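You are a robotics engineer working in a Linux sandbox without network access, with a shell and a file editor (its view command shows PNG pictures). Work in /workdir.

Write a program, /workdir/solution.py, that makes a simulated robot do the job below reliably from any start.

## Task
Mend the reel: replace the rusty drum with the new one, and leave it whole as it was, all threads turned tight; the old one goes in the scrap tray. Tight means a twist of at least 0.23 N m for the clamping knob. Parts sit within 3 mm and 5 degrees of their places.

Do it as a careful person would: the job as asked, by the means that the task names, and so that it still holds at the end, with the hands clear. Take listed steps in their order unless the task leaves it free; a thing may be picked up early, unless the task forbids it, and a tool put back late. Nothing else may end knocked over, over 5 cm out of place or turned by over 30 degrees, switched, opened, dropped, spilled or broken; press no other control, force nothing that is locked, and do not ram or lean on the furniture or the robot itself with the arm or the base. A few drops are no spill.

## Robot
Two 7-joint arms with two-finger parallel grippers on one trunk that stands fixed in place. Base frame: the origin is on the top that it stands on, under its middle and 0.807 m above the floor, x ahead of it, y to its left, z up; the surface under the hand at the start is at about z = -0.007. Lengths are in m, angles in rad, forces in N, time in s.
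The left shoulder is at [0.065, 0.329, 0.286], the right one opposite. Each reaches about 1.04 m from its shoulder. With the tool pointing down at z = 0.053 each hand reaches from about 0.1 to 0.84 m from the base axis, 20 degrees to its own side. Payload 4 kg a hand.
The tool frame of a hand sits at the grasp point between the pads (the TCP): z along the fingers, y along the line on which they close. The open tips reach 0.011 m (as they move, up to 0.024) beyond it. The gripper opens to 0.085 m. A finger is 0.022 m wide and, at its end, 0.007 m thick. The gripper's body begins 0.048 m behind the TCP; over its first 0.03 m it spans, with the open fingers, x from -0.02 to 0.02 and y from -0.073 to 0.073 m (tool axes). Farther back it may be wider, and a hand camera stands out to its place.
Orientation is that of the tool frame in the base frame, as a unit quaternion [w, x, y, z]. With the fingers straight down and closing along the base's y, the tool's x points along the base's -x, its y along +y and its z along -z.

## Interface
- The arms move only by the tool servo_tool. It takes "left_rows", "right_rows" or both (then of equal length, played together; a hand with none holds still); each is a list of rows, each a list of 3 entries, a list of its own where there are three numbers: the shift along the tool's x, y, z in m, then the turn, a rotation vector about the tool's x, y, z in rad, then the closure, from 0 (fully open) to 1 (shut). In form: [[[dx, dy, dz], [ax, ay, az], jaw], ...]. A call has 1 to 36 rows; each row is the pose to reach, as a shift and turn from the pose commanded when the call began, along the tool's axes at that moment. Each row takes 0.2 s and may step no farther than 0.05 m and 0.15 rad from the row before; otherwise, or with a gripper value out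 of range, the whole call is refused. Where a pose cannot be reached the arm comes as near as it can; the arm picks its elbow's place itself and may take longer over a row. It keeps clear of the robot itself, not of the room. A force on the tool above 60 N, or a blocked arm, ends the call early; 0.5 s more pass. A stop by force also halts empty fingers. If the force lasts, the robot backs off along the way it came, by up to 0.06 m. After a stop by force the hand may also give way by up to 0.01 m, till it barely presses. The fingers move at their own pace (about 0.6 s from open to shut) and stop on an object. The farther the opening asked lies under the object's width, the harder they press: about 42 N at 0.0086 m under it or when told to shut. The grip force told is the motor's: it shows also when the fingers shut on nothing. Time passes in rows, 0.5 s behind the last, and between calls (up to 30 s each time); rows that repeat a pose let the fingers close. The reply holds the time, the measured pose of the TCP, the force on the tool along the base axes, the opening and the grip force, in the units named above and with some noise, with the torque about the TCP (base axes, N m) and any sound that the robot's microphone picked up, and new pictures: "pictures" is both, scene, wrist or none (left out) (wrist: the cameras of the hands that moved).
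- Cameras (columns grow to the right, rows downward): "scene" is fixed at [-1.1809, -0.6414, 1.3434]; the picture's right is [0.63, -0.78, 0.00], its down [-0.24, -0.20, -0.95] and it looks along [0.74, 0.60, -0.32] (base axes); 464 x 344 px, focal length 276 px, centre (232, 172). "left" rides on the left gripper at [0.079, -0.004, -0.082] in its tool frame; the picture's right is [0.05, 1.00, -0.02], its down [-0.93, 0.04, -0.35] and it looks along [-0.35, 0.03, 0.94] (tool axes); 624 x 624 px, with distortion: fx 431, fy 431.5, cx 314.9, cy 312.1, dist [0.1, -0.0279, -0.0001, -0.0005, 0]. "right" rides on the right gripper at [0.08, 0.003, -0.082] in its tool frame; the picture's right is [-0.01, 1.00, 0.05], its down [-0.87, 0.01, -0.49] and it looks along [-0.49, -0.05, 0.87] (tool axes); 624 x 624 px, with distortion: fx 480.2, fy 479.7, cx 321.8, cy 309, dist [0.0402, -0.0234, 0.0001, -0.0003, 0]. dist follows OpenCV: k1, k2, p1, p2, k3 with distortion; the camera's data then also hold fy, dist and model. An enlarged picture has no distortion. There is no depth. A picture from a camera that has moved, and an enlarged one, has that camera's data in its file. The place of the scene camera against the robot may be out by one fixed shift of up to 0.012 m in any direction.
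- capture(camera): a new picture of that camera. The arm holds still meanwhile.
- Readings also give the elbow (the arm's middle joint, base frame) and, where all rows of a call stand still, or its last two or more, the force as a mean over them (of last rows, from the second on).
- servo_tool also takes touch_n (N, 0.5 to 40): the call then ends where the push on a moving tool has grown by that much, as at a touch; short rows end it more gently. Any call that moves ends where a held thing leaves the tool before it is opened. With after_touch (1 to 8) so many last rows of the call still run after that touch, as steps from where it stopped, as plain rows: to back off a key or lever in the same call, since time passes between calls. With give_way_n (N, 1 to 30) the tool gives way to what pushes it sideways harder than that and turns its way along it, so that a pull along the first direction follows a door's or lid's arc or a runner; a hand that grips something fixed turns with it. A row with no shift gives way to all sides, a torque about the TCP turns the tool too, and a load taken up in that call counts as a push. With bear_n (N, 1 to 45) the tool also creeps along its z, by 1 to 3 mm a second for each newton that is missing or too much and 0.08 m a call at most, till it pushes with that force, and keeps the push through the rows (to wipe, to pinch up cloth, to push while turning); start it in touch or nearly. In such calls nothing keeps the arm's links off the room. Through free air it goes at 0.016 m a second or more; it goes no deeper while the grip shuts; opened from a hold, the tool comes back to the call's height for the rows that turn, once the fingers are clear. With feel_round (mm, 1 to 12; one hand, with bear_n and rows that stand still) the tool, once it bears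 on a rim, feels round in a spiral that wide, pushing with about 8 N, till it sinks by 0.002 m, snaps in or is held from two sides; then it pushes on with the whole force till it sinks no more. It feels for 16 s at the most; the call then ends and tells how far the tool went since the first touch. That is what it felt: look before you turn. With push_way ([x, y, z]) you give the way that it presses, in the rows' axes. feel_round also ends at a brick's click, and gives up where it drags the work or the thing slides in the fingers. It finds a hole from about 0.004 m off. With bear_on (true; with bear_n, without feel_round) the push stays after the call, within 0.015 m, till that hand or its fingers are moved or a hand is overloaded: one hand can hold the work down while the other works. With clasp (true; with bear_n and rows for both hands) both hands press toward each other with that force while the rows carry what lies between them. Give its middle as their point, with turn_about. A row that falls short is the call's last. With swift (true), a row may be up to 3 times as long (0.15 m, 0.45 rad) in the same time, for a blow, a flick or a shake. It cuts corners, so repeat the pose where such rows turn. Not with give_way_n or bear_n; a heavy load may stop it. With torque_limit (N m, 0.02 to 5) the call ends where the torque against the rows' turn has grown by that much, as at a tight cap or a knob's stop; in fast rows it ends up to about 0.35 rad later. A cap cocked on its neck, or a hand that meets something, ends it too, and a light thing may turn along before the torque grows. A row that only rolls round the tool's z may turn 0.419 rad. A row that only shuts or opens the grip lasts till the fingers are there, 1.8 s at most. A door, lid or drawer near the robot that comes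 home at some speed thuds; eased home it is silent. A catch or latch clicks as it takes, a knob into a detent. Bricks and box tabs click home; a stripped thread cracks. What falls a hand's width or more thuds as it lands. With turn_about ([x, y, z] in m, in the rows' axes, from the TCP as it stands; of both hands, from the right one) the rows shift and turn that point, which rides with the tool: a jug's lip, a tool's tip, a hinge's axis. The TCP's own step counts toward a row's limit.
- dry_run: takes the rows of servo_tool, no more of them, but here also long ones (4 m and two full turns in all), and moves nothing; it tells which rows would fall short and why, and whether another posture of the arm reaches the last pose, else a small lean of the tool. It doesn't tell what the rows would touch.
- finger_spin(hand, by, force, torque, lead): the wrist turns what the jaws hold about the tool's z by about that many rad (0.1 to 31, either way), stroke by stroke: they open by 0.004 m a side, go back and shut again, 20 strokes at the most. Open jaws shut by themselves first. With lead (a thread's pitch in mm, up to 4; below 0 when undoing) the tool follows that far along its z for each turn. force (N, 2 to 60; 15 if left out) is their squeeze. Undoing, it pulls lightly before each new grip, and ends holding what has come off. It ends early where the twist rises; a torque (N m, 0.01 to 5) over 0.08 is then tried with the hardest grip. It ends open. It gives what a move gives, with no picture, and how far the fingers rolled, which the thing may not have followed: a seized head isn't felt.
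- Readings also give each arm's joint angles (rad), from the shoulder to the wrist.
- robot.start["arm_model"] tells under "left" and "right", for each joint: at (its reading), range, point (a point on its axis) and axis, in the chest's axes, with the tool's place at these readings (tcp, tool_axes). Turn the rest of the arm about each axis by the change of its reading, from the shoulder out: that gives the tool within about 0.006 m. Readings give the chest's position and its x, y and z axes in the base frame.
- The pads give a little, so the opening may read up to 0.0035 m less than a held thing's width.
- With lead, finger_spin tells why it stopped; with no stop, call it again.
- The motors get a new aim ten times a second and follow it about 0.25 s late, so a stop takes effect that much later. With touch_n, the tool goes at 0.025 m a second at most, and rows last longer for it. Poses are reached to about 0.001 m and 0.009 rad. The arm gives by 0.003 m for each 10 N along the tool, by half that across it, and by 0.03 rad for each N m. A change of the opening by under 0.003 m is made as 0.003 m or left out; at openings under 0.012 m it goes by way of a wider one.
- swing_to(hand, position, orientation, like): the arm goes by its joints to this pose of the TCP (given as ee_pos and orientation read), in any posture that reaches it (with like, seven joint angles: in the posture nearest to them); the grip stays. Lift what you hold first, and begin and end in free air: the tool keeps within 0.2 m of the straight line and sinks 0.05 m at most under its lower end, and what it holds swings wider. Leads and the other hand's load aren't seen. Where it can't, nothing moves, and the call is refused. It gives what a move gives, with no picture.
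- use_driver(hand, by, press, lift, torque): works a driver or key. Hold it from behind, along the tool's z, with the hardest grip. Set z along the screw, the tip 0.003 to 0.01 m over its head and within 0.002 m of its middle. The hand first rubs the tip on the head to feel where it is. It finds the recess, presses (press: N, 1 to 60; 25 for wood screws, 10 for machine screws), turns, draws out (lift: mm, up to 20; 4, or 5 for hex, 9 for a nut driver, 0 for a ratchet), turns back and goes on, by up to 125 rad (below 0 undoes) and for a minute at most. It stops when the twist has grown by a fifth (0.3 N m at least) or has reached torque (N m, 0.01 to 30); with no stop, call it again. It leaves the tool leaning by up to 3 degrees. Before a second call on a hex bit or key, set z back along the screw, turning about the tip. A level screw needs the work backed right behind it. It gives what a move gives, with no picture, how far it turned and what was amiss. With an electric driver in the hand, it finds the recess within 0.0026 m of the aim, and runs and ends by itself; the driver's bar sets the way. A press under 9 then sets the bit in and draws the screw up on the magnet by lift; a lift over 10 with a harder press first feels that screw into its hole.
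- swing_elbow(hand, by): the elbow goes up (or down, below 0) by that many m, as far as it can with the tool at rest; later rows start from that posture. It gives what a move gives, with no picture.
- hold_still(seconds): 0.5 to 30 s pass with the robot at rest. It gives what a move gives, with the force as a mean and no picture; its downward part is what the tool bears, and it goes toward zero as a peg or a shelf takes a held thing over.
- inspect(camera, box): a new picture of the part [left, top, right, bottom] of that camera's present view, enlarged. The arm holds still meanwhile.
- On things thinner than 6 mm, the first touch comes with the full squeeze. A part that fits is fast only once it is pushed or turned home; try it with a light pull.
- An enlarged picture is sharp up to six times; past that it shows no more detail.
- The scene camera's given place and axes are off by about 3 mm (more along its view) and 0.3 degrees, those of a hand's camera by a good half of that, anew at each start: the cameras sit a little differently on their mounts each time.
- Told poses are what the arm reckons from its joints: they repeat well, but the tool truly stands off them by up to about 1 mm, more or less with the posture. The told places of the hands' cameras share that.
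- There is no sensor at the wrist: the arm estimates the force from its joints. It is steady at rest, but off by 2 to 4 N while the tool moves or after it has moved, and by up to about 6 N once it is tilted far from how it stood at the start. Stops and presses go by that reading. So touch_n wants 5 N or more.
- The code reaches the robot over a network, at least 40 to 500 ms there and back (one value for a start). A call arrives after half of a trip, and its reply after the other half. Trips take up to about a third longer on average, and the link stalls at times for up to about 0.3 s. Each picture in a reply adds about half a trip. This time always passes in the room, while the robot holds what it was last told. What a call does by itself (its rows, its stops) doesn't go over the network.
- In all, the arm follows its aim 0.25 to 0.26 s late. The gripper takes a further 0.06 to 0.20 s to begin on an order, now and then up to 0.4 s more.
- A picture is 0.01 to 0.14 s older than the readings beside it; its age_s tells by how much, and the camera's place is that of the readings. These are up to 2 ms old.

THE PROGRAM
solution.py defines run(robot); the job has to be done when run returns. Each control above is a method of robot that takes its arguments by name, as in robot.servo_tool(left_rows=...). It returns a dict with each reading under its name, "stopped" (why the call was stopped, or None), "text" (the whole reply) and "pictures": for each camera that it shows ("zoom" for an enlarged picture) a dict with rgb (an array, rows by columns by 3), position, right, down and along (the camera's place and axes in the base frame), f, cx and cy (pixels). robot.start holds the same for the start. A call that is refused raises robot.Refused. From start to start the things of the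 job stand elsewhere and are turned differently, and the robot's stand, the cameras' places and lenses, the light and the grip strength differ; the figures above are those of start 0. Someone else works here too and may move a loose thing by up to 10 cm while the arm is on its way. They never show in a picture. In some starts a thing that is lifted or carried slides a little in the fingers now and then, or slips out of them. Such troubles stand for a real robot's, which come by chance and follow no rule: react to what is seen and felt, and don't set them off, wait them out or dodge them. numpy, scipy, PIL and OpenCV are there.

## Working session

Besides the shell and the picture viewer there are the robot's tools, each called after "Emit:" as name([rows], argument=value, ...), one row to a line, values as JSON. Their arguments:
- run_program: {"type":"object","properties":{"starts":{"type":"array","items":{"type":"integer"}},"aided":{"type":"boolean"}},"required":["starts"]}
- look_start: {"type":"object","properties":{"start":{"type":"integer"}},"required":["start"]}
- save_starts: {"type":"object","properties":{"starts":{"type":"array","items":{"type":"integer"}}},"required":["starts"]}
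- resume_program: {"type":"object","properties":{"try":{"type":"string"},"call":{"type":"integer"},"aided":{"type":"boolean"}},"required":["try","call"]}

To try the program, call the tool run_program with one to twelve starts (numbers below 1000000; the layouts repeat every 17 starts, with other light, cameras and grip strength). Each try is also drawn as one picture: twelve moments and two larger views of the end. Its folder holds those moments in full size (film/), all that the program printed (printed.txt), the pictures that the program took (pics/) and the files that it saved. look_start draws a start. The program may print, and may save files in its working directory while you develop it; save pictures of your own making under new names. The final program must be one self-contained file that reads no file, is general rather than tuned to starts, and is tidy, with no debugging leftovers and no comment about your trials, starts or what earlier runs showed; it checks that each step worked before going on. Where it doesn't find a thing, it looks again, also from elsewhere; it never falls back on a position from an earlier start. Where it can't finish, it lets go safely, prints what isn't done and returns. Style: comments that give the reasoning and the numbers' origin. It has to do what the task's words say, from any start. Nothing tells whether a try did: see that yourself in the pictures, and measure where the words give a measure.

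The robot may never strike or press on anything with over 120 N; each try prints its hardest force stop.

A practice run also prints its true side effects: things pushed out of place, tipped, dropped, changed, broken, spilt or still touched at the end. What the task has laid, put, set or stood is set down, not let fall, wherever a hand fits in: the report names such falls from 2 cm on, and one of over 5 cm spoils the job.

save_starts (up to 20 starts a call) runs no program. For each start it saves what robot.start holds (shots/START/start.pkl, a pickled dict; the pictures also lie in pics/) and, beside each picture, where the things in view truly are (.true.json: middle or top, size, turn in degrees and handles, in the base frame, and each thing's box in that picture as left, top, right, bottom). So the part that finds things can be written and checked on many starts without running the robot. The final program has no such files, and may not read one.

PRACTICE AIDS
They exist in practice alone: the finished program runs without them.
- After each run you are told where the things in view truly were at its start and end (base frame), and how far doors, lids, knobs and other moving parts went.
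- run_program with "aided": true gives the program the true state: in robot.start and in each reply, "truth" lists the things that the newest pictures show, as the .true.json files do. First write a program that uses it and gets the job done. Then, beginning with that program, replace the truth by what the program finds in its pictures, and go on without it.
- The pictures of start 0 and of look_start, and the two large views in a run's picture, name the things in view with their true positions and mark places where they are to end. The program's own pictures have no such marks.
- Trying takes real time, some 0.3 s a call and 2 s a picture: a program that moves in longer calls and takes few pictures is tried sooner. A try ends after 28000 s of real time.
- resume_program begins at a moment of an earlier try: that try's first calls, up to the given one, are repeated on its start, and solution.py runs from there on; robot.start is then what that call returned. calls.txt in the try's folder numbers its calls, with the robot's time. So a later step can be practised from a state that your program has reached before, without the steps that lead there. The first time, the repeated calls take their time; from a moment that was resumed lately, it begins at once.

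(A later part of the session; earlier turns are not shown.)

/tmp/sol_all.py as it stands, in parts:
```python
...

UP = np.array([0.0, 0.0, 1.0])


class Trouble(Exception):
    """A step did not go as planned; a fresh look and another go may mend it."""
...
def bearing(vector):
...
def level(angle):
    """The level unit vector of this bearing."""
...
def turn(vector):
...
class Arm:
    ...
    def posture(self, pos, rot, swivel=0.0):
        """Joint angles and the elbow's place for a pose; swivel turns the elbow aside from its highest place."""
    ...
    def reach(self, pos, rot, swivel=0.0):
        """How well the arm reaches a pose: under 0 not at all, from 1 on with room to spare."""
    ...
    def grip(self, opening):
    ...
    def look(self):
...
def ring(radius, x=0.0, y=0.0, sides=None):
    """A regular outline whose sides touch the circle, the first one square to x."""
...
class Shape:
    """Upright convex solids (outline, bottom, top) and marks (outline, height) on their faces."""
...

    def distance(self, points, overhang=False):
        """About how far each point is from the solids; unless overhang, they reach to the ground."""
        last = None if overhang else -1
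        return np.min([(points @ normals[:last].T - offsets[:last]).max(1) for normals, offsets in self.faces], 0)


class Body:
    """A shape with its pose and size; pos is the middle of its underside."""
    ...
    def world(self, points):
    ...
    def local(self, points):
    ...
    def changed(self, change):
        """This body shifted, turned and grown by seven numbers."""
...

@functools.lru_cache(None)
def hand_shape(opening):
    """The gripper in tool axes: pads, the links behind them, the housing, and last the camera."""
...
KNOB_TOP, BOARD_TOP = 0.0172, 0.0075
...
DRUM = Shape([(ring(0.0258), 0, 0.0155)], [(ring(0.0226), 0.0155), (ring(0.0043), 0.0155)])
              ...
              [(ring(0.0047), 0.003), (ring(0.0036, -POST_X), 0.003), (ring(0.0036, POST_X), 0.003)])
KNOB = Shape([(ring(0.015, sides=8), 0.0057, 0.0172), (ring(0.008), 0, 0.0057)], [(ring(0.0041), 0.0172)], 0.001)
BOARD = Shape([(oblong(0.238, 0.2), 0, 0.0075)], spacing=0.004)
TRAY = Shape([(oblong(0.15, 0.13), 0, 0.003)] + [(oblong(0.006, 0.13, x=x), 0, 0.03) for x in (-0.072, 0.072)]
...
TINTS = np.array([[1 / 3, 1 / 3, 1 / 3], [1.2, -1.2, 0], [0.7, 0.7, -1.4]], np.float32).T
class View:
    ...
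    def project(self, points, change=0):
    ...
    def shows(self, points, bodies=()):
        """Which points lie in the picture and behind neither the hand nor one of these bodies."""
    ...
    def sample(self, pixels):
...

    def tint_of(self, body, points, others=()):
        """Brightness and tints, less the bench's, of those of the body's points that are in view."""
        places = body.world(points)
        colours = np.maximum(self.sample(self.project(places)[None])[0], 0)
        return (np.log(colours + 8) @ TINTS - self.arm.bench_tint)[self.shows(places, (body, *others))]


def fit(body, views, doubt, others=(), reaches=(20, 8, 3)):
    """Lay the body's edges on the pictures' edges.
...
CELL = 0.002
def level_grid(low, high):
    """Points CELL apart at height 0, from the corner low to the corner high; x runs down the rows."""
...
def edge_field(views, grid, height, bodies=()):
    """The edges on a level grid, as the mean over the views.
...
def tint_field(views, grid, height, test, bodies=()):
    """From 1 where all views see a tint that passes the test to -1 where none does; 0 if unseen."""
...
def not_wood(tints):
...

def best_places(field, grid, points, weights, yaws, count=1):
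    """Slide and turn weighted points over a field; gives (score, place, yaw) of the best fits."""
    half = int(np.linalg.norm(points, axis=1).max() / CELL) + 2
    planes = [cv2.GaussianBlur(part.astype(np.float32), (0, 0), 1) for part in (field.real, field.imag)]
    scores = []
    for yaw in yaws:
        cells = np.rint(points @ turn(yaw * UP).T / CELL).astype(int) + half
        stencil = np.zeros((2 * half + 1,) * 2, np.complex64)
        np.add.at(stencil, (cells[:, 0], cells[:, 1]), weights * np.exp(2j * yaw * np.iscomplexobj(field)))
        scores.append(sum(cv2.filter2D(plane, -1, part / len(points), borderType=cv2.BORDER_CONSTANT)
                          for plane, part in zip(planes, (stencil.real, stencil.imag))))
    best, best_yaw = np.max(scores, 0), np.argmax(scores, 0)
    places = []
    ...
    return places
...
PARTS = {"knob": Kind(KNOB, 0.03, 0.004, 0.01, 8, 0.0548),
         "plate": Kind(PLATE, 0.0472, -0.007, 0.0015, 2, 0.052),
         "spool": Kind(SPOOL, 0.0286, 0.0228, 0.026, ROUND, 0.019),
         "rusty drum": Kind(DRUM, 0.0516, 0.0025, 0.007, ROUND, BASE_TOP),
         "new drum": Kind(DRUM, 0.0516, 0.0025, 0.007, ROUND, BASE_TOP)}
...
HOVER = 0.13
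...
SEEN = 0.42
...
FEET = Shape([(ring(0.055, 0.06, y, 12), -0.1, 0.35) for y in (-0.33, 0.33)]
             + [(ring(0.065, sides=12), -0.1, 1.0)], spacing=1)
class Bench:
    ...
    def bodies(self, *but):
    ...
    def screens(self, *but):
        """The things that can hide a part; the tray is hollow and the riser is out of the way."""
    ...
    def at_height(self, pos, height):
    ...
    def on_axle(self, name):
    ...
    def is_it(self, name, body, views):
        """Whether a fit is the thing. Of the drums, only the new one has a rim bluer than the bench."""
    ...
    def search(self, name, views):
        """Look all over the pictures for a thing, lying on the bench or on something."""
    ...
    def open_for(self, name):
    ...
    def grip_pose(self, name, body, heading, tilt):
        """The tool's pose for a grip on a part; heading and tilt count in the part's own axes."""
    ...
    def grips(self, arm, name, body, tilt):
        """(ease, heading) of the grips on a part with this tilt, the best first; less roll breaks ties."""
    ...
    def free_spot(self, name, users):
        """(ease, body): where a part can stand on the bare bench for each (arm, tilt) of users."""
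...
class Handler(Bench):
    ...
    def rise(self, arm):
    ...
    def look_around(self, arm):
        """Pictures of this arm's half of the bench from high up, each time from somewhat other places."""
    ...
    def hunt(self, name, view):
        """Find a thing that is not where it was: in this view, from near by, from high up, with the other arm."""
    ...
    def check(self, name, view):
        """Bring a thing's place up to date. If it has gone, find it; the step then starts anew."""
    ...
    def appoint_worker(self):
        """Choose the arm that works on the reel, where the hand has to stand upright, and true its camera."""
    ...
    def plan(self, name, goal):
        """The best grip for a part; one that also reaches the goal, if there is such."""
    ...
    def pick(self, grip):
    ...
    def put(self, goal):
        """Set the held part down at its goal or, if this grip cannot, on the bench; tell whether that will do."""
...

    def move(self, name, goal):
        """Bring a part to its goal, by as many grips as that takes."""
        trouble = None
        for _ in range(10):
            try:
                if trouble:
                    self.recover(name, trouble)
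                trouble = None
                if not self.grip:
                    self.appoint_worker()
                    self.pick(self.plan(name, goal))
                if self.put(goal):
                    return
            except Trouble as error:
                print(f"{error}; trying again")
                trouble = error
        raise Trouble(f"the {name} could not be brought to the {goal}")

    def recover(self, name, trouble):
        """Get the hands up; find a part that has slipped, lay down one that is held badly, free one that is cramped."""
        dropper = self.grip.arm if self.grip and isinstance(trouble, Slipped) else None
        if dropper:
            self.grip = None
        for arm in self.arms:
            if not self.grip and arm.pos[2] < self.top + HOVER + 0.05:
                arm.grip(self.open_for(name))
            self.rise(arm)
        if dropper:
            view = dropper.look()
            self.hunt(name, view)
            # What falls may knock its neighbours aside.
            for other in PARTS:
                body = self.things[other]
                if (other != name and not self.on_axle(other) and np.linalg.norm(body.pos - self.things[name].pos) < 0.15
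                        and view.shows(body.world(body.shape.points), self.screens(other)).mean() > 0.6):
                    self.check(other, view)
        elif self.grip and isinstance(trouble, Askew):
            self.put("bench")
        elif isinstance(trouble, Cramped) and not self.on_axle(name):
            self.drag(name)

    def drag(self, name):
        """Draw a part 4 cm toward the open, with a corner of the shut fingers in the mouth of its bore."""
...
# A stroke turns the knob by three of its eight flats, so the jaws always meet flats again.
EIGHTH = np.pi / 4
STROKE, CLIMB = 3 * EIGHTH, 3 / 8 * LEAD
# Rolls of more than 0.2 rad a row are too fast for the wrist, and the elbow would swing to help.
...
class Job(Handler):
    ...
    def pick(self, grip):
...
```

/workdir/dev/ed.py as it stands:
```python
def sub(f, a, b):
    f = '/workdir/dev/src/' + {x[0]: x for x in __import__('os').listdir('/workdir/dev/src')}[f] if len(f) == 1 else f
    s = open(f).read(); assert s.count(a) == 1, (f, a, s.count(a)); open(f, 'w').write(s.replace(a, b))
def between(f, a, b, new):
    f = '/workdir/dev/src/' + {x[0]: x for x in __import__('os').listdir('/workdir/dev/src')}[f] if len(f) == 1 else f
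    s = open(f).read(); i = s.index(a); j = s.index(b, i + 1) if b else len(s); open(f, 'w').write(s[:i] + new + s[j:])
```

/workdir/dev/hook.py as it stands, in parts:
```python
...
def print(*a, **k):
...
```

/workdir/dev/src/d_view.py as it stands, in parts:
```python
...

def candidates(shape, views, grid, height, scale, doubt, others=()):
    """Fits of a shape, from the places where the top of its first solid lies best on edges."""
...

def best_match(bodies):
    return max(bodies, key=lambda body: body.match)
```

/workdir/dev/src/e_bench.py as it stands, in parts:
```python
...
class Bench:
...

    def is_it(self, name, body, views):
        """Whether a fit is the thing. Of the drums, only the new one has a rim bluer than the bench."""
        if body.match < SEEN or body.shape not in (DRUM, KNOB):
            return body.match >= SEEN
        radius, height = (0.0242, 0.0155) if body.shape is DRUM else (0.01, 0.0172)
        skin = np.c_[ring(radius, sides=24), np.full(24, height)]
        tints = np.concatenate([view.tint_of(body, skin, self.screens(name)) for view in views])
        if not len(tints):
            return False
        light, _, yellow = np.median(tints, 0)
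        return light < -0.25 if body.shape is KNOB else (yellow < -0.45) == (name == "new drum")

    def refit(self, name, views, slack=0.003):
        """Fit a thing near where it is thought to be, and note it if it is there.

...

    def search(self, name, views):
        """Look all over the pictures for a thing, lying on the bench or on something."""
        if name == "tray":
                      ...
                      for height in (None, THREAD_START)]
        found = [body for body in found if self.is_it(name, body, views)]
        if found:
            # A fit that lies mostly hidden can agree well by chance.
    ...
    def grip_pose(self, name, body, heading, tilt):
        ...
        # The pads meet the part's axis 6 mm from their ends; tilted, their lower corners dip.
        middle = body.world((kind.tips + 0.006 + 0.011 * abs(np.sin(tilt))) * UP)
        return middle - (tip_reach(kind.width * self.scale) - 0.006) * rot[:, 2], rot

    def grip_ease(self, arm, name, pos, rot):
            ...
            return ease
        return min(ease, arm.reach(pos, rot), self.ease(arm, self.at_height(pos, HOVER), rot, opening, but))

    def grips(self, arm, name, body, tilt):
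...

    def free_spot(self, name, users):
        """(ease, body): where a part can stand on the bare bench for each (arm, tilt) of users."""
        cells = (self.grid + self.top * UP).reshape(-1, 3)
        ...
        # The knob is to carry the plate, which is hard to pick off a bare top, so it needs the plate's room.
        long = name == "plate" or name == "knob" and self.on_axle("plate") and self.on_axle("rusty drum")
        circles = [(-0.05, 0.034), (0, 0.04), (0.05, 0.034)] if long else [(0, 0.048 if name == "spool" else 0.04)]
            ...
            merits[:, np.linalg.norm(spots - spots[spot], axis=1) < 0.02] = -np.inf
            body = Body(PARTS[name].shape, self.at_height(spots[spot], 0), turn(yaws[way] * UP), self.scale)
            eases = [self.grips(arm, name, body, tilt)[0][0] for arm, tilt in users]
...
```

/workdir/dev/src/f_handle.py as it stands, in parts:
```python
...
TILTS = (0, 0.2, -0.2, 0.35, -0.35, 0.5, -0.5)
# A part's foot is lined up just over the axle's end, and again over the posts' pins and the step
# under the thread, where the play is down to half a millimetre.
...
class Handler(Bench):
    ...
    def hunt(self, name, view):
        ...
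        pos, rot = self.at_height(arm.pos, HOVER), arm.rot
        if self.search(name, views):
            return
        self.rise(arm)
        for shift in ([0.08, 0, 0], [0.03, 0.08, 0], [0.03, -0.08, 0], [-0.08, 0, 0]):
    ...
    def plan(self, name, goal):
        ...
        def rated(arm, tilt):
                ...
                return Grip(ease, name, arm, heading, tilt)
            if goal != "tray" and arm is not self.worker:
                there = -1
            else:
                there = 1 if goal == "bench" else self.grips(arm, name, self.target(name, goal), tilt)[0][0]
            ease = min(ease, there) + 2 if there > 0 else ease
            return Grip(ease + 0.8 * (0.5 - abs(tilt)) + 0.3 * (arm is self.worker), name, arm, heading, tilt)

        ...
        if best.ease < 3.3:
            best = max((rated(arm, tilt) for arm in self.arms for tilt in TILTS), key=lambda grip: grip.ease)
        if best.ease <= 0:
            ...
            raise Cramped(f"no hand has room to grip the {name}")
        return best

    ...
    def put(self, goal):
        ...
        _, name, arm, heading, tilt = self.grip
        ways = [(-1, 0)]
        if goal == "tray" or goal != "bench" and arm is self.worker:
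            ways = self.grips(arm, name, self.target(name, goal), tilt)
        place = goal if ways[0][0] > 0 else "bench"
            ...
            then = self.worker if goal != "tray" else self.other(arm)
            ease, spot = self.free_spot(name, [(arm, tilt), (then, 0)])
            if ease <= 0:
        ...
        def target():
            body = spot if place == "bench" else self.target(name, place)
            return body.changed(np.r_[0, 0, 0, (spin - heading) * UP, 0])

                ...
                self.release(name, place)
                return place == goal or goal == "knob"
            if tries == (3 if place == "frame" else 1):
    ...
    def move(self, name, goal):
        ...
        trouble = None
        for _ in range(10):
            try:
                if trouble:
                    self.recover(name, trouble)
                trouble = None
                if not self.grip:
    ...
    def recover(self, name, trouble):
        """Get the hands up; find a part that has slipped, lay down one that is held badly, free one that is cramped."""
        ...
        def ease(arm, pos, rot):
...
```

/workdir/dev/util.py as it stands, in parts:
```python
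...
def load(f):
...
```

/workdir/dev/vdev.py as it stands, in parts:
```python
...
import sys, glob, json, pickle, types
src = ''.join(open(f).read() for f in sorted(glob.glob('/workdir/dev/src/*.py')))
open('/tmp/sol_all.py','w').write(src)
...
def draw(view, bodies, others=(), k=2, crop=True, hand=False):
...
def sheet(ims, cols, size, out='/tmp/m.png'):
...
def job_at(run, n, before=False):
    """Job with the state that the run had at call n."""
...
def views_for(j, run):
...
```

```bash
cd /workdir/dev; cp -r src /workdir/dev/src_v31; cat > /tmp/e.py <<'EOF'
import sys; sys.path.insert(0,'/workdir/dev')
from ed import *
sub('c', '''    def distance(self, points, overhang=False):
        """About how far each point is from the solids; unless overhang, they reach to the ground."""
        last = None if overhang else -1
        return np.min([(points @ normals[:last].T - offsets[:last]).max(1) for normals, offsets in self.faces], 0)
''', '''    def distance(self, points):
        """About how far each point is from the solids, taken to reach down to the ground."""
        return np.min([(points @ normals[:-1].T - offsets[:-1]).max(1) for normals, offsets in self.faces], 0)
''')
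sub('c', '''KNOB = Shape([(ring(0.015, sides=8), 0.0057, 0.0172), (ring(0.008), 0, 0.0057)], [(ring(0.0041), 0.0172)], 0.001)
''', '''KNOB = Shape([(ring(0.015, sides=8), 0.0057, KNOB_TOP), (ring(0.008), 0, 0.0057)],
             [(ring(0.0041), KNOB_TOP), (ring(0.0041), 0)], 0.001)
''')
sub('c', '''@functools.lru_cache(None)
def hand_shape''', '''def toppled(knob, angle):
    """An upright knob tipped by this angle over each of its eight flats, on the same spot."""
    for flat in range(8):
        body = knob.changed(np.r_[0, 0, 0, angle * level(knob.yaw + flat * EIGHTH), 0])
        points = body.world(body.shape.points)
        body.pos += knob.pos - np.r_[points[:, :2].mean(0), points[:, 2].min()]
        yield body


@functools.lru_cache(None)
def hand_shape''')
sub('a', '''UP = np.array([0.0, 0.0, 1.0])
''', '''UP = np.array([0.0, 0.0, 1.0])
EIGHTH = np.pi / 4
''')
sub('g', '''EIGHTH = np.pi / 4
''', '')
EOF
python3 /tmp/e.py; grep -n "overhang" src/*.py; cat > t_flip.py <<'EOF'
from vdev import *
import time
run='033_start83'; ims=[]
for n in (334,343,356):
    j=job_at(run,n); v=views_for(j,run)[n]; b=j.things['knob']; o=j.screens('knob')
    up=fit(b,[v],[.004,.004,.006,.08,.08,.1],o)
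    g=Body(KNOB,j.at_height(b.pos,0),turn(b.yaw*UP),j.scale); t=time.time()
    fl=fit(next(toppled(g,np.pi)),[v],[.004,.004,.006,.08,.08,.1],o); dt=time.time()-t
    sd=max((fit(x,[v],[.004,.004,.006,.08,.08,.2],o) for x in toppled(g,np.pi/2)),key=lambda b:b.match)
    for x in (up,fl,sd): print(n,f'{x.match:.2f} {x.evidence:.0f} {x.match**2*x.evidence:.0f} low {1000*(x.world(KNOB.points)[:,2].min()-j.top):.1f} {dt:.2f}s'); ims.append(draw(v,[x],o,k=3))
sheet(ims,3,330)
EOF
python3 t_flip.py
```

```text
334 0.79 159 101 low -6.4 0.03s
334 0.80 232 148 low -0.7 0.03s
334 0.49 98 23 low -8.0 0.03s
343 0.77 146 86 low -6.1 0.03s
343 0.79 222 140 low -0.3 0.03s
343 0.47 95 21 low -6.0 0.03s
356 0.57 95 31 low 57.1 0.00s
356 0.00 0 0 low 0.0 0.00s
356 0.00 0 0 low 0.0 0.00s
```

View /tmp/m.png

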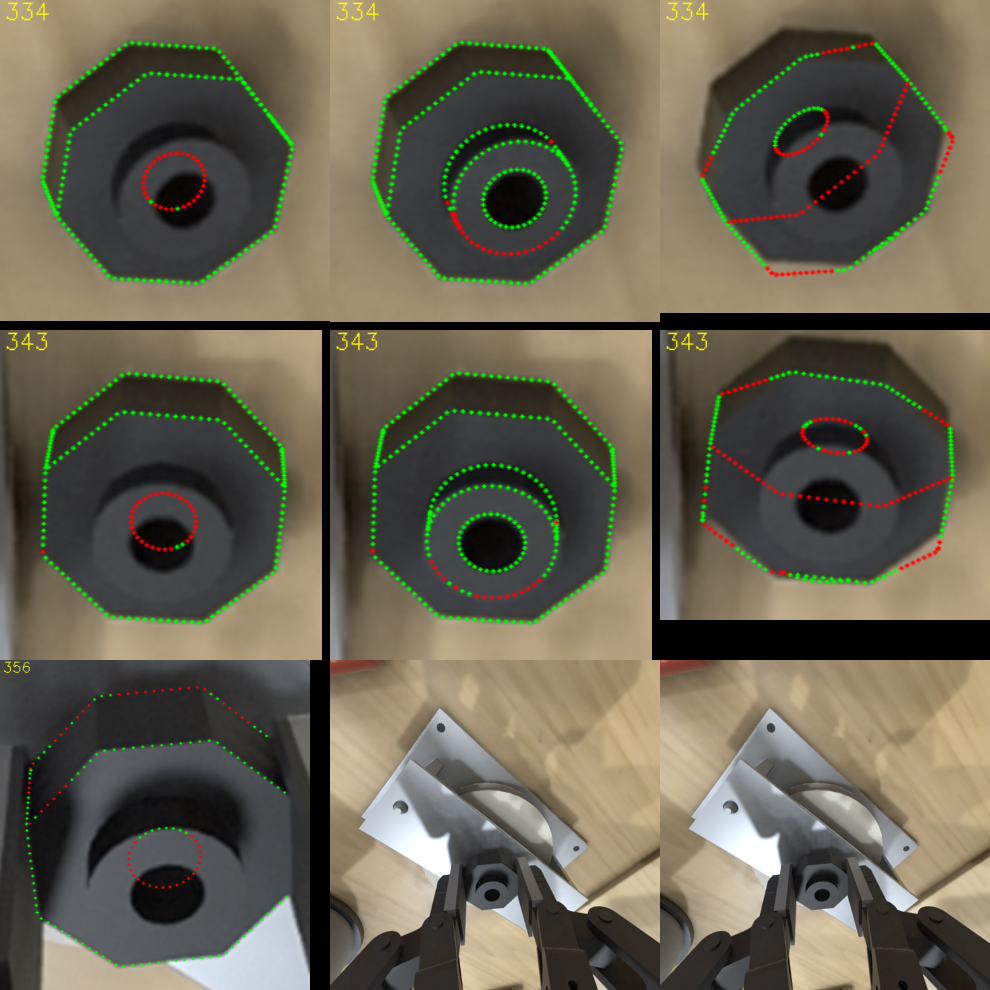

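```bash
cd /workdir/dev; cat > /tmp/e.py <<'EOF'
import sys; sys.path.insert(0,'/workdir/dev')
from ed import *
sub('d', '''        """Brightness and tints, less the bench's, of those of the body's points that are in view."""
        places = body.world(points)
        colours = np.maximum(self.sample(self.project(places)[None])[0], 0)
        return (np.log(colours + 8) @ TINTS - self.arm.bench_tint)[self.shows(places, (body, *others))]
''', '''        """Brightness and tints, less the bench's, at those of the points that are in view."""
        colours = np.maximum(self.sample(self.project(points)[None])[0], 0)
        return (np.log(colours + 8) @ TINTS - self.arm.bench_tint)[self.shows(points, bodies)]
''')
sub('d', 'def tint_of(self, body, points, others=()):', 'def tints_at(self, points, bodies):')
sub('d', '''def best_places(''', '''def dark(tints):
    return not_wood(tints) & (tints[..., 0] < -0.25)


def best_places(''')
EOF
python3 /tmp/e.py; cat > t_tint.py <<'EOF'
from vdev import *
res={}
runs=sorted(os.path.basename(d) for d in glob.glob('/workdir/runs/03[0-3]_*'))
for run in runs:
    S,_=pickle.load(open(f'/workdir/runs/{run}/states.pkl','rb')); j=job_at(run,S[-1]['n']); V=views_for(j,run)
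    for s in S:
        if s['n'] not in V or s['name'] not in PARTS: continue
        name=s['name']; jj=job_at(run,s['n']); b=jj.things[name]; v=V[s['n']]
        outline,bot,top=b.shape.solids[0]
        rim=Shape([],[(outline*(0.94 if b.shape is DRUM else 0.66),top if b.shape is not KNOB else (top+bot)/2)],0.004).points
        t=v.tints_at(b.world(rim),jj.screens(name))
        if len(t): res.setdefault(name,[]).append(np.median(t,0))
for k,v in res.items(): print(k,len(v)); print(np.percentile(v,[0,2,50,98,100],axis=0).T.round(2))
EOF
python3 t_tint.py
```

```text
knob 502
[[-2.05 -1.76 -0.83 -0.46 -0.39]
 [-0.23 -0.22 -0.18 -0.11 -0.05]
 [-0.57 -0.54 -0.45 -0.33 -0.15]]
plate 243
[[-0.6  -0.57 -0.16  0.58  0.64]
 [-0.25 -0.23 -0.18 -0.12  0.8 ]
 [-0.57 -0.56 -0.45 -0.23  0.27]]
spool 245
[[-0.33 -0.18  0.26  0.48  0.53]
 [-0.21 -0.18 -0.14 -0.11 -0.11]
 [-0.39 -0.39 -0.29 -0.22 -0.19]]
rusty drum 121
[[-1.17 -1.07 -0.69 -0.45 -0.37]
 [ 0.23  0.25  0.32  0.39  0.4 ]
 [ 0.09  0.1   0.22  0.4   0.42]]
new drum 117
[[-1.06 -1.02 -0.37  0.21  0.22]
 [-0.7  -0.66 -0.57 -0.45 -0.4 ]
 [-1.22 -1.18 -1.01 -0.88 -0.87]]
```

```bash
cd /workdir/dev; cat > /tmp/e.py <<'EOF'
import sys; sys.path.insert(0,'/workdir/dev')
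from ed import *
between('d', 'def candidates(', 'def best_match', '''def fit_guess(guess, views, doubt, others):
    """Fit from a rough guess. The two cameras disagree by some pixels, so only the one that sees more counts."""
    shares = {view: view.shows(guess.world(guess.shape.points[::5]), others).mean() for view in views}
    arm = max(views, key=lambda one: sum(shares[view] for view in views if view.arm is one.arm)).arm
    own = [view for view in views if view.arm is arm and shares[view] > 0.3]
    return fit(guess, own, doubt, others, (16, 10, 4)) if own else guess


def candidates(shape, views, grid, height, scale, doubt, others=()):
    """Fits of a shape, from the places where the top of its first solid lies best on edges."""
    outline, _, top = shape.solids[0]
    rim = Shape([], [(outline * scale, 0)], spacing=CELL / 2)
    field = edge_field(views, grid, height + top * scale, others)
    yaws = np.radians(np.arange(0, 180, 2.5)) if len(outline) == 4 else [0.0]
    for _, place, yaw in best_places(field, grid, rim.points, -np.exp(2j * bearing(rim.tangents.T)), yaws, 4):
        yield fit_guess(Body(shape, place + height * UP, turn(yaw * UP), scale), views, doubt, others)


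def fallen_knobs(views, grid, height, scale, doubt, others):
    """Fits of the knob at the dark spots of its size: on its foot, its foot's rim, its side and its top."""
    patch = level_grid((-0.022, -0.022), (0.023, 0.023)).reshape(-1, 3)
    weights = np.where(np.linalg.norm(patch, axis=1) < 0.014, 2.5, -1)
    places = best_places(tint_field(views, grid, height + 0.012, dark, others), grid, patch, weights, [0.0], 3)
    for (_, place, _), yaw, angle in itertools.product(places, (0, EIGHTH / 2), (0, 0.68, np.pi / 2, np.pi)):
        for guess in toppled(Body(KNOB, place + height * UP, turn(yaw * UP), scale), angle):
            yield fit_guess(guess, views, doubt, others)


''')
between('e', '    def is_it(', '    def refit', '''    def is_it(self, name, body, views):
        """Whether a fit has the part's colour: the new drum's rim is blue, the knob dark, plate and spool grey."""
        outline, bottom, top = body.shape.solids[0]
        skin = (0.94 * outline, top) if body.shape is DRUM else (0.66 * outline, (bottom + top) / 2)
        points = body.world(Shape([], [skin]).points)
        tints = np.concatenate([view.tints_at(points, self.screens(name)) for view in views])
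        if not len(tints):
            return False
        light, redness, yellow = np.median(tints, 0)
        if body.shape is DRUM:
            return (yellow < -0.45) == (name == "new drum")
        return redness < 0 and (light < -0.25 or name != "knob")

''')
sub('e', '''    def search(self, name, views):
        """Look all over the pictures for a thing, lying on the bench or on something."""''',
'''    def search(self, name, views, least=SEEN):
        """Look all over the pictures for a thing, on the bench or on something, with at least this match."""''')
sub('e', '''        found = [body for body in found if self.is_it(name, body, views)]
''', '''        if name == "knob":
            found += fallen_knobs(views, self.grid, self.top, self.scale, doubt, others)
        found = [body for body in found if body.match >= least and (not loose or self.is_it(name, body, views))]
''')
sub('e', '''        middle = body.world((kind.tips + 0.006 + 0.011 * abs(np.sin(tilt))) * UP)
''', '''        middle = body.world((kind.tips + 0.006) * UP) + 0.011 * abs(rot[2, 0]) * UP
''')
sub('e', '''        return min(ease, arm.reach(pos, rot), self.ease(arm, self.at_height(pos, HOVER), rot, opening, but))
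''', '''        # A hand that leans far across the lane cannot travel along it.
        return min(ease, arm.reach(pos, rot), (0.6 - abs(rot[0, 2])) / 0.1,
                   self.ease(arm, self.at_height(pos, HOVER), rot, opening, but))
''')
sub('e', '''    def free_spot(self, name, users):
        """(ease, body): where a part can stand on the bare bench for each (arm, tilt) of users."""''',
'''    def free_spot(self, name, users, upright):
        """(ease, body): where a part can lie on the bare bench for each (arm, tilt) of users."""''')
sub('e', 'name == "knob" and self.on_axle("plate")', 'name == "knob" and upright and self.on_axle("plate")')
between('e', '            body = Body(PARTS[name].shape, self.at_height(spots[spot], 0)', '        return best', '''            stand = Body(PARTS[name].shape, self.at_height(spots[spot], 0), turn(yaws[way] * UP), self.scale)
            for body in [stand] if upright else toppled(stand, np.pi / 2):
                eases = [self.grips(arm, name, body, tilt)[0][0] for arm, tilt in users]
                if long and name == "knob":
                    plate = body.changed(np.r_[KNOB_TOP * UP, 0, 0, 0, 0])
                    eases.append(self.grips(users[0][0], "plate", plate, 0)[0][0])
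                if min(eases) > best[0]:
                    best = (min(eases), body)
''')
sub('f', '''# A part's foot is lined up''', '''# A toppled knob is gripped with the hand leaning one way and set down with it leaning the other way, a
# quarter turn in all. The hand clears the bench up to a lean of STEEP if its camera is on the upper side.
# With the first two tilts the knob ends upright, with the others on its side for another go.
STEEP = 1.0
RIGHTING = (STEEP, STEEP - np.pi / 2, STEEP + np.pi / 2, STEEP - np.pi, np.pi / 2, -np.pi / 2)
# A part's foot is lined up''')
sub('f', '''        if self.search(name, views):
            return
''', '''        # In one picture alone, clutter passes for the thing more easily.
        if self.search(name, views, 1.4 * SEEN):
            return
''')
sub('f', '''            if goal != "tray" and arm is not self.worker:
                there = -1
''', '''            if tilt in RIGHTING:
                there = abs(tilt) <= STEEP
            elif goal != "tray" and arm is not self.worker:
                there = 0
''')
sub('f', '0.8 * (0.5 - abs(tilt)) + 0.3', '0.8 * max(0, 0.5 - abs(tilt)) + 0.3')
sub('f', '''            best = max((rated(arm, tilt) for arm in self.arms for tilt in TILTS), key''', '''            tilts = TILTS + RIGHTING * (name == "knob" and bool(self.things[name].tilt > 0.5))
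            best = max((rated(arm, tilt) for arm in self.arms for tilt in tilts), key''')
sub('f', 'tilts = TILTS + RIGHTING * (name == "knob" and bool(self.things[name].tilt > 0.5))', 'tilts = TILTS + RIGHTING if name == "knob" and self.things[name].tilt > 0.5 else TILTS')
sub('f', '''        ways = [(-1, 0)]
        if goal == "tray" or goal != "bench" and arm is self.worker:
''', '''        ways, upright = [(-1, 0)], abs(tilt) <= STEEP
        if goal == "tray" or goal != "bench" and arm is self.worker and tilt in TILTS:
''')
sub('f', '''self.free_spot(name, [(arm, tilt), (then, 0)])''', '''self.free_spot(name, [(arm, tilt), (then, 0) if upright else (arm, STEEP)], upright)''')
sub('f', '(spin - heading) * UP, 0])', '(spin - heading) * body.rot[:, 2], 0])')
sub('f', 'return place == goal or goal == "knob"', 'return upright and goal in (place, "knob")')
sub('f', '''        for _ in range(10):
            try:
                if trouble:
                    self.recover(name, trouble)
''', '''        for count in range(12):
            try:
                # Where a part cannot be gripped time and again, something else may have been taken for it.
                if trouble and not self.grip and count % 4 == 0:
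                    trouble = Mistaken()
                if trouble:
                    self.recover(name, trouble)
''')
EOF
python3 /tmp/e.py; grep -n "def recover" -A24 src/f_handle.py
```

```text
353:    def recover(self, name, trouble):
354-        """Get the hands up; find a part that has slipped, lay down one that is held badly, free one that is cramped."""
355-        dropper = self.grip.arm if self.grip and isinstance(trouble, Slipped) else None
356-        if dropper:
357-            self.grip = None
358-        for arm in self.arms:
359-            if not self.grip and arm.pos[2] < self.top + HOVER + 0.05:
360-                arm.grip(self.open_for(name))
361-            self.rise(arm)
362-        if dropper:
363-            view = dropper.look()
364-            self.hunt(name, view)
365-            # What falls may knock its neighbours aside.
366-            for other in PARTS:
367-                body = self.things[other]
368-                if (other != name and not self.on_axle(other) and np.linalg.norm(body.pos - self.things[name].pos) < 0.15
369-                        and view.shows(body.world(body.shape.points), self.screens(other)).mean() > 0.6):
370-                    self.check(other, view)
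371-        elif self.grip and isinstance(trouble, Askew):
372-            self.put("bench")
373-        elif isinstance(trouble, Cramped) and not self.on_axle(name):
374-            self.drag(name)
375-
376-    def drag(self, name):
377-        """Draw a part 4 cm toward the open, with a corner of the shut fingers in the mouth of its bore."""
```

```bash
cd /workdir/dev; cat > /tmp/e.py <<'EOF'
import sys; sys.path.insert(0,'/workdir/dev')
from ed import *
between('f', '    def move(self', '    def drag(', '''    def move(self, name, goal):
        """Bring a part to its goal, by as many grips as that takes."""
        trouble, setbacks = None, 0
        for _ in range(12):
            try:
                if trouble:
                    self.recover(name, trouble)
                trouble = None
                # After many setbacks, something else may have been taken for the part.
                if setbacks >= 4 and not self.grip and not self.on_axle(name):
                    setbacks = 0
                    self.search(name, [view for arm in self.arms for view in self.look_around(arm)])
                if not self.grip:
                    self.appoint_worker()
                    self.pick(self.plan(name, goal))
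                if self.put(goal):
                    return
            except Trouble as error:
                print(f"{error}; trying again")
                trouble, setbacks = error, setbacks + 1
        raise Trouble(f"the {name} could not be brought to the {goal}")

    def recover(self, name, trouble):
        """Get the hands up; then find a part that has slipped, lay down one held badly or free a cramped one."""
        dropper = self.grip.arm if self.grip and isinstance(trouble, Slipped) else None
        if dropper:
            self.grip = None
        for arm in self.arms:
            if not self.grip and arm.pos[2] < self.top + HOVER + 0.05:
                arm.grip(self.open_for(name))
            self.rise(arm)
        if dropper:
            view = dropper.look()
            self.hunt(name, view)
            # What falls may knock its neighbours aside.
            for other in [other for other in PARTS if other != name and not self.on_axle(other)]:
                body = self.things[other]
                if (np.linalg.norm(body.pos - self.things[name].pos) < 0.15
                        and view.shows(body.world(body.shape.points), self.screens(other)).mean() > 0.6):
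                    self.check(other, view)
        elif self.grip and isinstance(trouble, Askew):
            self.put("bench")
        elif isinstance(trouble, Cramped) and not self.on_axle(name):
            self.drag(name)

''')
EOF
python3 /tmp/e.py; awk 'length>120{print FILENAME": "FNR": "length}' src/*.py; grep -n free_spot *.py | cut -c1-140; cat t_rand.py par.sh
cat > t_top.py <<'EOF'
from vdev import *
import time
# search on logged pictures
for run,n,name in (('033_start83',334,'knob'),('033_start83',343,'knob'),('032_start84',155,'knob'),('033_start82',311,'plate')):
    j=job_at(run,n,True); v=views_for(j,run)[n]; t=time.time(); ok=j.search(name,[v]); b=j.things[name]
    print(run,n,ok,f'{b.match:.2f} tilt {np.degrees(b.tilt):.0f}',b.pos,f'{time.time()-t:.0f}s')
# planning for toppled knobs at random places
rng=np.random.default_rng(0)
for d in sorted(glob.glob('/workdir/runs/031_*')):
    run=os.path.basename(d); S,_=pickle.load(open(d+'/states.pkl','rb')); out=[]
    for n in (S[3]['n'],S[-1]['n']):
      for ang in (np.pi,np.pi/2):
        j=job_at(run,n); j.appoint_worker()
        while 1:
            p=j.at_height(j.things['frame'].pos+rng.uniform(-.2,.2,3),0)
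            if p[0]>0.08 and min(b.shape.distance(b.local(p[None]))[0] for b in j.bodies('board'))>0.02 and FEET.distance(p[None])[0]>.03: break
        j.things['knob']=next(toppled(Body(KNOB,p,turn(rng.uniform(0,7)*UP),j.scale),ang)); s=''
        for k in range(4):
            try: g=j.plan('knob','bench')
            except Cramped: s+='CRAMP'; break
            up=abs(g.tilt)<=STEEP; e,spot=j.free_spot('knob',[(g.arm,g.tilt),(j.worker,0) if up else (g.arm,STEEP)],up); s+=f'{g.arm.hand[0]}{g.tilt:.1f}({e:.1f}) '
            if e<=0: s+='NOSPOT'; break
            j.things['knob']=spot
            if up: break
        out.append(s)
    print(run,' | '.join(out),flush=True)
EOF
time python3 t_top.py
```

```text
t_rand.py:38:            ease, spot = j.free_spot(name, [(arm, tilt), (then, 0)])
t_survey.py:26:        keep = dict(b.things); e1, k = b.free_spot('knob', [(a, 0)]); e2 = -1
t_survey.py:27:        if k: b.things['knob'] = k; b.things['plate'] = Body(PLATE, k.pos + 0.017 * UP, k.rot); e2, s = b.free_spot('spool', 
from vdev import *
import time
ST = pickle.load(open('/workdir/shots/0/start.pkl', 'rb'))
def job_rand(seed):
    r = np.random.default_rng(seed); U = r.uniform
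    while True:
        j = Job(FakeRobot(ST)); j.top = U(-0.012, 0.002); j.scale = U(0.96, 1.05)
        o = np.array([U(0.52, 0.645), U(-0.48, -0.33) if r.random() < 0.6 else U(-0.2, -0.05), 0]); a = np.radians(U(-7, 7)); R = turn(a * UP)
        B = lambda shape, x, y, yaw, s=None: Body(shape, j.at_height(o + R @ [U(*x) / 1000, U(*y) / 1000, 0], 0), turn((a + np.radians(U(*yaw))) * UP), s or j.scale)
        f = B(FRAME, (-425, -205), (315, 445), (-135, -45)); t = B(TRAY, (-385, -295), (595, 685), (-117, -63), 1); b = B(BOARD, (-360, -240), (35, 135), (-115, -65))
        ri = B(None, (-140, -65), (330, 375), (-8, 4), 1); ri.shape = Shape([(oblong(0.4, 2, 0.165), 0, 0.137), (oblong(0.4, 2, 0.2), 0, 0.2), (oblong(0.4, 2, 0.24), 0, 0.4)], spacing=1)
        pts = lambda x: x.world(Shape([x.shape.solids[0]], spacing=0.01).points)
        gap = lambda p, q: q.shape.distance(q.local(pts(p) * [1, 1, 0] + (j.top - .1) * UP)).min()
        feet = Body(FEET, np.zeros(3), np.eye(3))
        if min(gap(f, t), gap(f, b), gap(f, ri), gap(b, ri), gap(t, ri)) > 0.015 and min(gap(x, feet) for x in (f, t, b)) > 0.0 and f.pos[0] > 0.16: break
    j.things['frame'] = f
    for name in ("rusty drum", "spool", "plate", "knob"): j.things[name] = j.seat(name)
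    j.things['knob'].rot = turn(U(0, 6.3) * UP)
    j.things.update(tray=t, board=b, riser=ri); j.things['new drum'] = Body(DRUM, b.world([U(-.09, .09), U(-.075, .075), .0075]), np.eye(3), j.scale)
    # the office things at the right
    y = ((j.grid - o) @ R)[..., 1]; j.taken = (y < -0.13) | (y > 0.75)
    for arm in j.arms: arm.pos, arm.rot = arm.lookout(); arm.joints = arm.posture(arm.pos, arm.rot)[0]
    def cal(arm):
        if sum(e > 0 for e, h in j.grips(arm, 'knob', j.seat('knob'), 0)) < 2: raise Trouble('no hand has room over the reel')
    j.calibrate = cal
    return j
def fake_move(j, name, goal, log):
    for k in range(5):
        j.appoint_worker(); g = j.plan(name, goal)
        if name == 'knob' and j.on_axle('knob'): j.plan_turning()
        _, name, arm, heading, tilt = g
        j.things[name] = j.things[name].changed(np.r_[0, 0, 0.1, 0, 0, 0, 0])
        ways = [(-1, 0)]
        if goal == "tray" or goal != "bench" and arm is j.worker: ways = j.grips(arm, name, j.target(name, goal), tilt)
        place = goal if ways[0][0] > 0 else 'bench'
        if place == 'bench':
            then = j.worker if goal != "tray" else j.other(arm)
            ease, spot = j.free_spot(name, [(arm, tilt), (then, 0)])
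            if ease <= 0: raise Trouble(f"no room on the bench for the {name}")
        else: spot = j.target(name, goal)
        j.things[name] = spot
        if place != goal or tilt or arm is not j.worker: log.append(f'{name}>{place}:{arm.hand[0]}{tilt}')
        if place == goal: return
    raise Trouble(f'loop {name}')
if __name__ == '__main__':
  for seed in map(int, sys.argv[1:]):
    j = job_rand(seed); log = []; t0 = time.time(); f = j.things['frame']
    try:
        for s in [("knob", "bench"), ("plate", "knob"), ("spool", "bench"), ("rusty drum", "tray"), ("new drum", "frame"), ("spool", "frame"), ("plate", "frame"), ("knob", "frame")]: fake_move(j, *s, log)
        o = 'ok'
    except Trouble as e: o = f'FAIL {s} {e}'
    print(seed, o, np.round(f.pos[:2] * 1000), round(np.degrees(f.yaw)), j.worker and j.worker.hand, *log, f'{time.time() - t0:.0f}s', flush=True)
#!/bin/bash
# run a script over many runs, in two processes
s=$1; shift; a=(); b=(); i=0
for r in "$@"; do r=$(basename $r); if (( i++ % 2 )); then b+=($r); else a+=($r); fi; done
python3 $s "${a[@]}" > /tmp/o1 2>&1 & python3 $s "${b[@]}" > /tmp/o2 2>&1; wait; cat /tmp/o1 /tmp/o2
033_start83 334 True 0.80 tilt 179 [0.3744 0.0037 0.011 ] 5s
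033_start83 343 True 0.79 tilt 179 [ 0.2743 -0.0372  0.0115] 5s
032_start84 155 True 0.73 tilt 0 [ 0.3127  0.2109 -0.0071] 5s
033_start82 311 False 0.00 tilt 0 [ 0.3003  0.2737 -0.0089] 3s
031_start70 r2.6(-0.0) NOSPOT | r1.0(-0.0) NOSPOT | r2.6(-0.0) NOSPOT | r-1.6(0.7) r1.0(-0.0) NOSPOT
031_start71 r-2.1(0.8) r1.0(0.7)  | r2.6(-0.0) NOSPOT | r2.6(-0.0) NOSPOT | r-1.6(1.0) r-0.3(1.0) 
031_start72 l2.6(-0.0) NOSPOT | r1.6(1.0) r1.0(-0.0) NOSPOT | r2.6(0.0) r1.0(0.0)  | r-2.1(1.0) r1.0(0.0) 
031_start73 r2.6(-0.0) NOSPOT | l-0.6(1.0)  | r2.6(-0.0) NOSPOT | r-2.1(-0.0) NOSPOT
031_start74 r2.6(-0.0) NOSPOT | CRAMP | r2.6(-0.0) NOSPOT | r1.0(0.0) 
031_start75 r-2.1(0.6) r1.0(-0.0) NOSPOT | r-1.6(1.0) r1.0(0.9)  | r2.6(0.0) r1.0(0.0)  | CRAMP
031_start76 r2.6(-0.0) NOSPOT | r-1.6(1.0) r1.0(-0.1) NOSPOT | r2.6(-0.0) NOSPOT | r-2.1(1.0) r1.0(-0.1) NOSPOT
031_start77 l2.6(-0.0) NOSPOT | CRAMP | l2.6(-0.0) NOSPOT | l-1.6(0.6) r1.0(0.5) 
031_start78 CRAMP | CRAMP | l2.6(-0.0) NOSPOT | r-1.6(0.5) r1.0(0.8) 
031_start79 r2.6(0.0) r1.0(0.1)  | l1.6(0.6) l1.0(1.0)  | r2.6(-0.0) NOSPOT | r-2.1(1.0) r1.0(0.0) 
031_start80 r2.6(-0.0) NOSPOT | r1.6(0.9) r1.0(0.1)  | l2.6(-0.0) NOSPOT | l1.6(0.7) r1.0(0.0) 
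031_start81 l2.6(-0.0) NOSPOT | CRAMP | r-2.1(0.5) r1.0(0.0)  | r-2.1(0.5) r1.0(0.0) 
real	2m16.315s
user	2m15.704s
sys	0m0.484s
```

```bash
cd /workdir/dev; cat > t_top2.py <<'EOF'
from vdev import *
j=job_at('031_start70',300); a=j.arms[1]
for p in ([.3,0,0],[.3,.15,0],[.3,-.15,0],[.38,-.3,0]):
  for tilt in (1.0,0.9,-.57,-.67):
    s=''
    for h in range(0,360,30):
        b=Body(KNOB,j.at_height(np.array(p),0),np.eye(3)); pos,rot=j.grip_pose('knob',b,np.radians(h),tilt); q=a.posture(pos,rot)[0]
        th=j.things; j.things={'riser':th['riser']}
        s+=f'{h}:{min(a.reach(pos,rot),1):.1f}/{j.ease(a,pos+.005*UP,rot,.044):.1f}/{min(1,a.reach(j.at_height(pos,HOVER),rot)):.1f} '; j.things=th
    print(p,tilt,s)
EOF
python3 t_top2.py
```

```text
[0.3, 0, 0] 1.0 0:-1.2/-1.3/-1.0 30:-1.5/-1.6/-2.4 60:-3.4/-3.5/-4.6 90:-0.4/-0.4/-0.2 120:-1.2/-1.2/-0.6 150:-0.6/-0.5/-0.3 180:-0.5/-0.5/-0.4 210:-0.9/-0.9/-0.9 240:-1.3/-1.3/-1.3 270:-0.7/-0.7/-0.6 300:-0.5/-0.5/-0.3 330:-0.7/-0.7/-0.3 
[0.3, 0, 0] 0.9 0:-1.4/-1.4/-0.7 30:-1.5/-1.6/-1.9 60:-3.3/-3.4/-3.7 90:-0.6/-0.6/-1.4 120:-1.1/-1.1/-0.4 150:-0.5/-0.5/-0.2 180:-0.5/-0.5/-0.4 210:-1.0/-1.0/-0.9 240:-1.3/-1.3/-1.3 270:-0.7/-0.7/-0.6 300:-0.5/-0.5/-0.2 330:-0.6/-0.6/-0.2 
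[0.3, 0, 0] -0.57 0:1.0/-2.0/1.0 30:1.0/-0.8/1.0 60:1.0/1.0/1.0 90:1.0/1.0/1.0 120:1.0/1.0/1.0 150:1.0/-0.5/1.0 180:1.0/-1.1/1.0 210:-1.3/-1.3/1.0 240:-0.8/-0.7/-0.9 270:1.0/1.0/1.0 300:1.0/0.1/1.0 330:1.0/-0.7/1.0 
[0.3, 0, 0] -0.67 0:1.0/-2.8/1.0 30:1.0/-1.4/1.0 60:1.0/1.0/1.0 90:1.0/1.0/1.0 120:1.0/1.0/1.0 150:1.0/-2.6/1.0 180:1.0/-4.1/1.0 210:-0.6/-0.6/-0.0 240:-1.8/-1.8/-1.2 270:0.8/0.6/1.0 300:1.0/-0.5/1.0 330:1.0/-1.2/1.0 
[0.3, 0.15, 0] 1.0 0:-0.4/-0.4/0.1 30:-1.4/-1.4/-0.9 60:1.0/1.0/0.4 90:-1.2/-1.2/-1.2 120:-0.7/-0.7/-0.1 150:0.1/-8.4/0.4 180:0.3/-13.1/-0.2 210:-2.4/-2.3/-2.1 240:-3.6/-3.5/-3.3 270:-2.8/-2.8/-2.6 300:-0.1/-0.1/-1.3 330:0.1/-9.3/0.4 
[0.3, 0.15, 0] 0.9 0:-0.3/-0.2/0.3 30:-1.4/-1.3/-0.5 60:1.0/1.0/1.0 90:-1.4/-1.4/-0.8 120:-0.5/-0.4/0.2 150:0.2/-6.4/0.5 180:0.2/-10.7/0.4 210:-1.5/-1.5/-1.5 240:-2.7/-2.7/-2.6 270:-2.0/-2.0/-1.9 300:0.2/-1.9/-0.4 330:0.2/-7.9/0.5 
[0.3, 0.15, 0] -0.57 0:1.0/-3.3/1.0 30:1.0/-2.1/0.7 60:0.6/0.6/-0.5 90:1.0/1.0/0.3 120:1.0/1.0/1.0 150:1.0/-1.7/1.0 180:1.0/-3.2/1.0 210:1.0/-0.1/1.0 240:-1.3/-1.3/1.0 270:1.0/1.0/1.0 300:1.0/1.0/1.0 330:1.0/-1.0/1.0 
[0.3, 0.15, 0] -0.67 0:1.0/-4.1/1.0 30:0.5/-2.7/-0.6 60:-0.5/-0.5/-0.6 90:-0.1/-0.1/-0.0 120:1.0/1.0/1.0 150:1.0/-3.1/1.0 180:1.0/-5.2/1.0 210:1.0/-1.9/1.0 240:-1.4/-1.4/-1.1 270:1.0/1.0/1.0 300:1.0/0.7/1.0 330:1.0/-1.6/1.0 
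[0.3, -0.15, 0] 1.0 0:-1.8/-1.9/-2.7 30:-6.0/-6.2/-8.4 60:-4.1/-4.2/-5.4 90:-0.4/-0.4/-1.4 120:-1.3/-1.3/-0.8 150:-1.0/-0.9/-0.7 180:-1.0/-1.0/-0.9 210:-1.4/-1.4/-1.4 240:-1.2/-1.2/-1.1 270:-1.0/-0.9/-0.8 300:-1.1/-1.1/-0.7 330:-1.1/-1.1/-1.1 
[0.3, -0.15, 0] 0.9 0:-2.4/-2.4/-2.7 30:-6.6/-6.8/-7.5 60:-4.6/-4.7/-5.1 90:-0.4/-0.5/-1.3 120:-1.3/-1.2/-0.7 150:-0.9/-0.9/-0.7 180:-1.0/-1.0/-0.9 210:-1.4/-1.4/-1.4 240:-1.2/-1.2/-1.1 270:-0.9/-0.9/-0.7 300:-1.0/-1.0/-0.6 330:-1.2/-1.2/-0.9 
[0.3, -0.15, 0] -0.57 0:1.0/-1.3/1.0 30:1.0/-0.5/1.0 60:1.0/1.0/1.0 90:1.0/1.0/1.0 120:1.0/1.0/1.0 150:1.0/1.0/1.0 180:-2.4/-2.4/-1.4 210:-5.0/-5.0/-3.6 240:-3.9/-3.9/-2.7 270:-0.5/-0.5/0.3 300:1.0/-0.6/1.0 330:1.0/-1.5/1.0 
[0.3, -0.15, 0] -0.67 0:1.0/-1.9/1.0 30:1.0/-0.9/1.0 60:1.0/1.0/1.0 90:1.0/1.0/1.0 120:1.0/1.0/1.0 150:1.0/0.5/1.0 180:-2.7/-2.7/-2.0 210:-6.0/-6.0/-4.8 240:-4.5/-4.5/-3.6 270:-0.4/-0.4/0.1 300:1.0/-1.2/1.0 330:1.0/-1.9/1.0 
[0.38, -0.3, 0] 1.0 0:-5.8/-5.9/-7.9 30:-3.5/-3.6/-4.7 60:-0.6/-0.7/-1.4 90:-1.2/-1.2/-0.7 120:-0.9/-0.9/-0.6 150:-1.0/-1.0/-0.9 180:-1.4/-1.4/-1.4 210:-1.1/-1.1/-1.1 240:-0.9/-0.9/-0.7 270:-1.0/-1.0/-0.6 300:-1.2/-1.2/-1.1 330:-1.7/-1.8/-2.6 
[0.38, -0.3, 0] 0.9 0:-6.2/-6.3/-7.0 30:-3.9/-4.0/-4.4 60:-0.7/-0.7/-1.2 90:-1.1/-1.1/-0.6 120:-0.8/-0.8/-0.6 150:-1.0/-1.0/-0.9 180:-1.4/-1.4/-1.4 210:-1.1/-1.1/-1.0 240:-0.9/-0.8/-0.7 270:-0.9/-0.9/-0.5 300:-1.2/-1.3/-0.9 330:-2.2/-2.2/-2.5 
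[0.38, -0.3, 0] -0.57 0:1.0/-8.1/1.0 30:1.0/-7.9/1.0 60:1.0/-2.5/1.0 90:1.0/0.5/1.0 120:1.0/1.0/1.0 150:-1.9/-1.9/-0.9 180:-4.2/-4.2/-3.0 210:-3.0/-3.0/-1.9 240:0.4/0.4/1.0 270:1.0/0.1/1.0 300:1.0/-1.5/1.0 330:1.0/-7.1/1.0 
[0.38, -0.3, 0] -0.67 0:1.0/-10.2/1.0 30:1.0/-8.8/1.0 60:1.0/-2.8/1.0 90:1.0/0.5/1.0 120:1.0/1.0/1.0 150:-2.2/-2.3/-1.6 180:-5.2/-5.2/-4.2 210:-3.6/-3.6/-2.8 240:0.4/0.4/0.9 270:1.0/-0.0/1.0 300:1.0/-1.7/1.0 330:1.0/-7.6/1.0 
```

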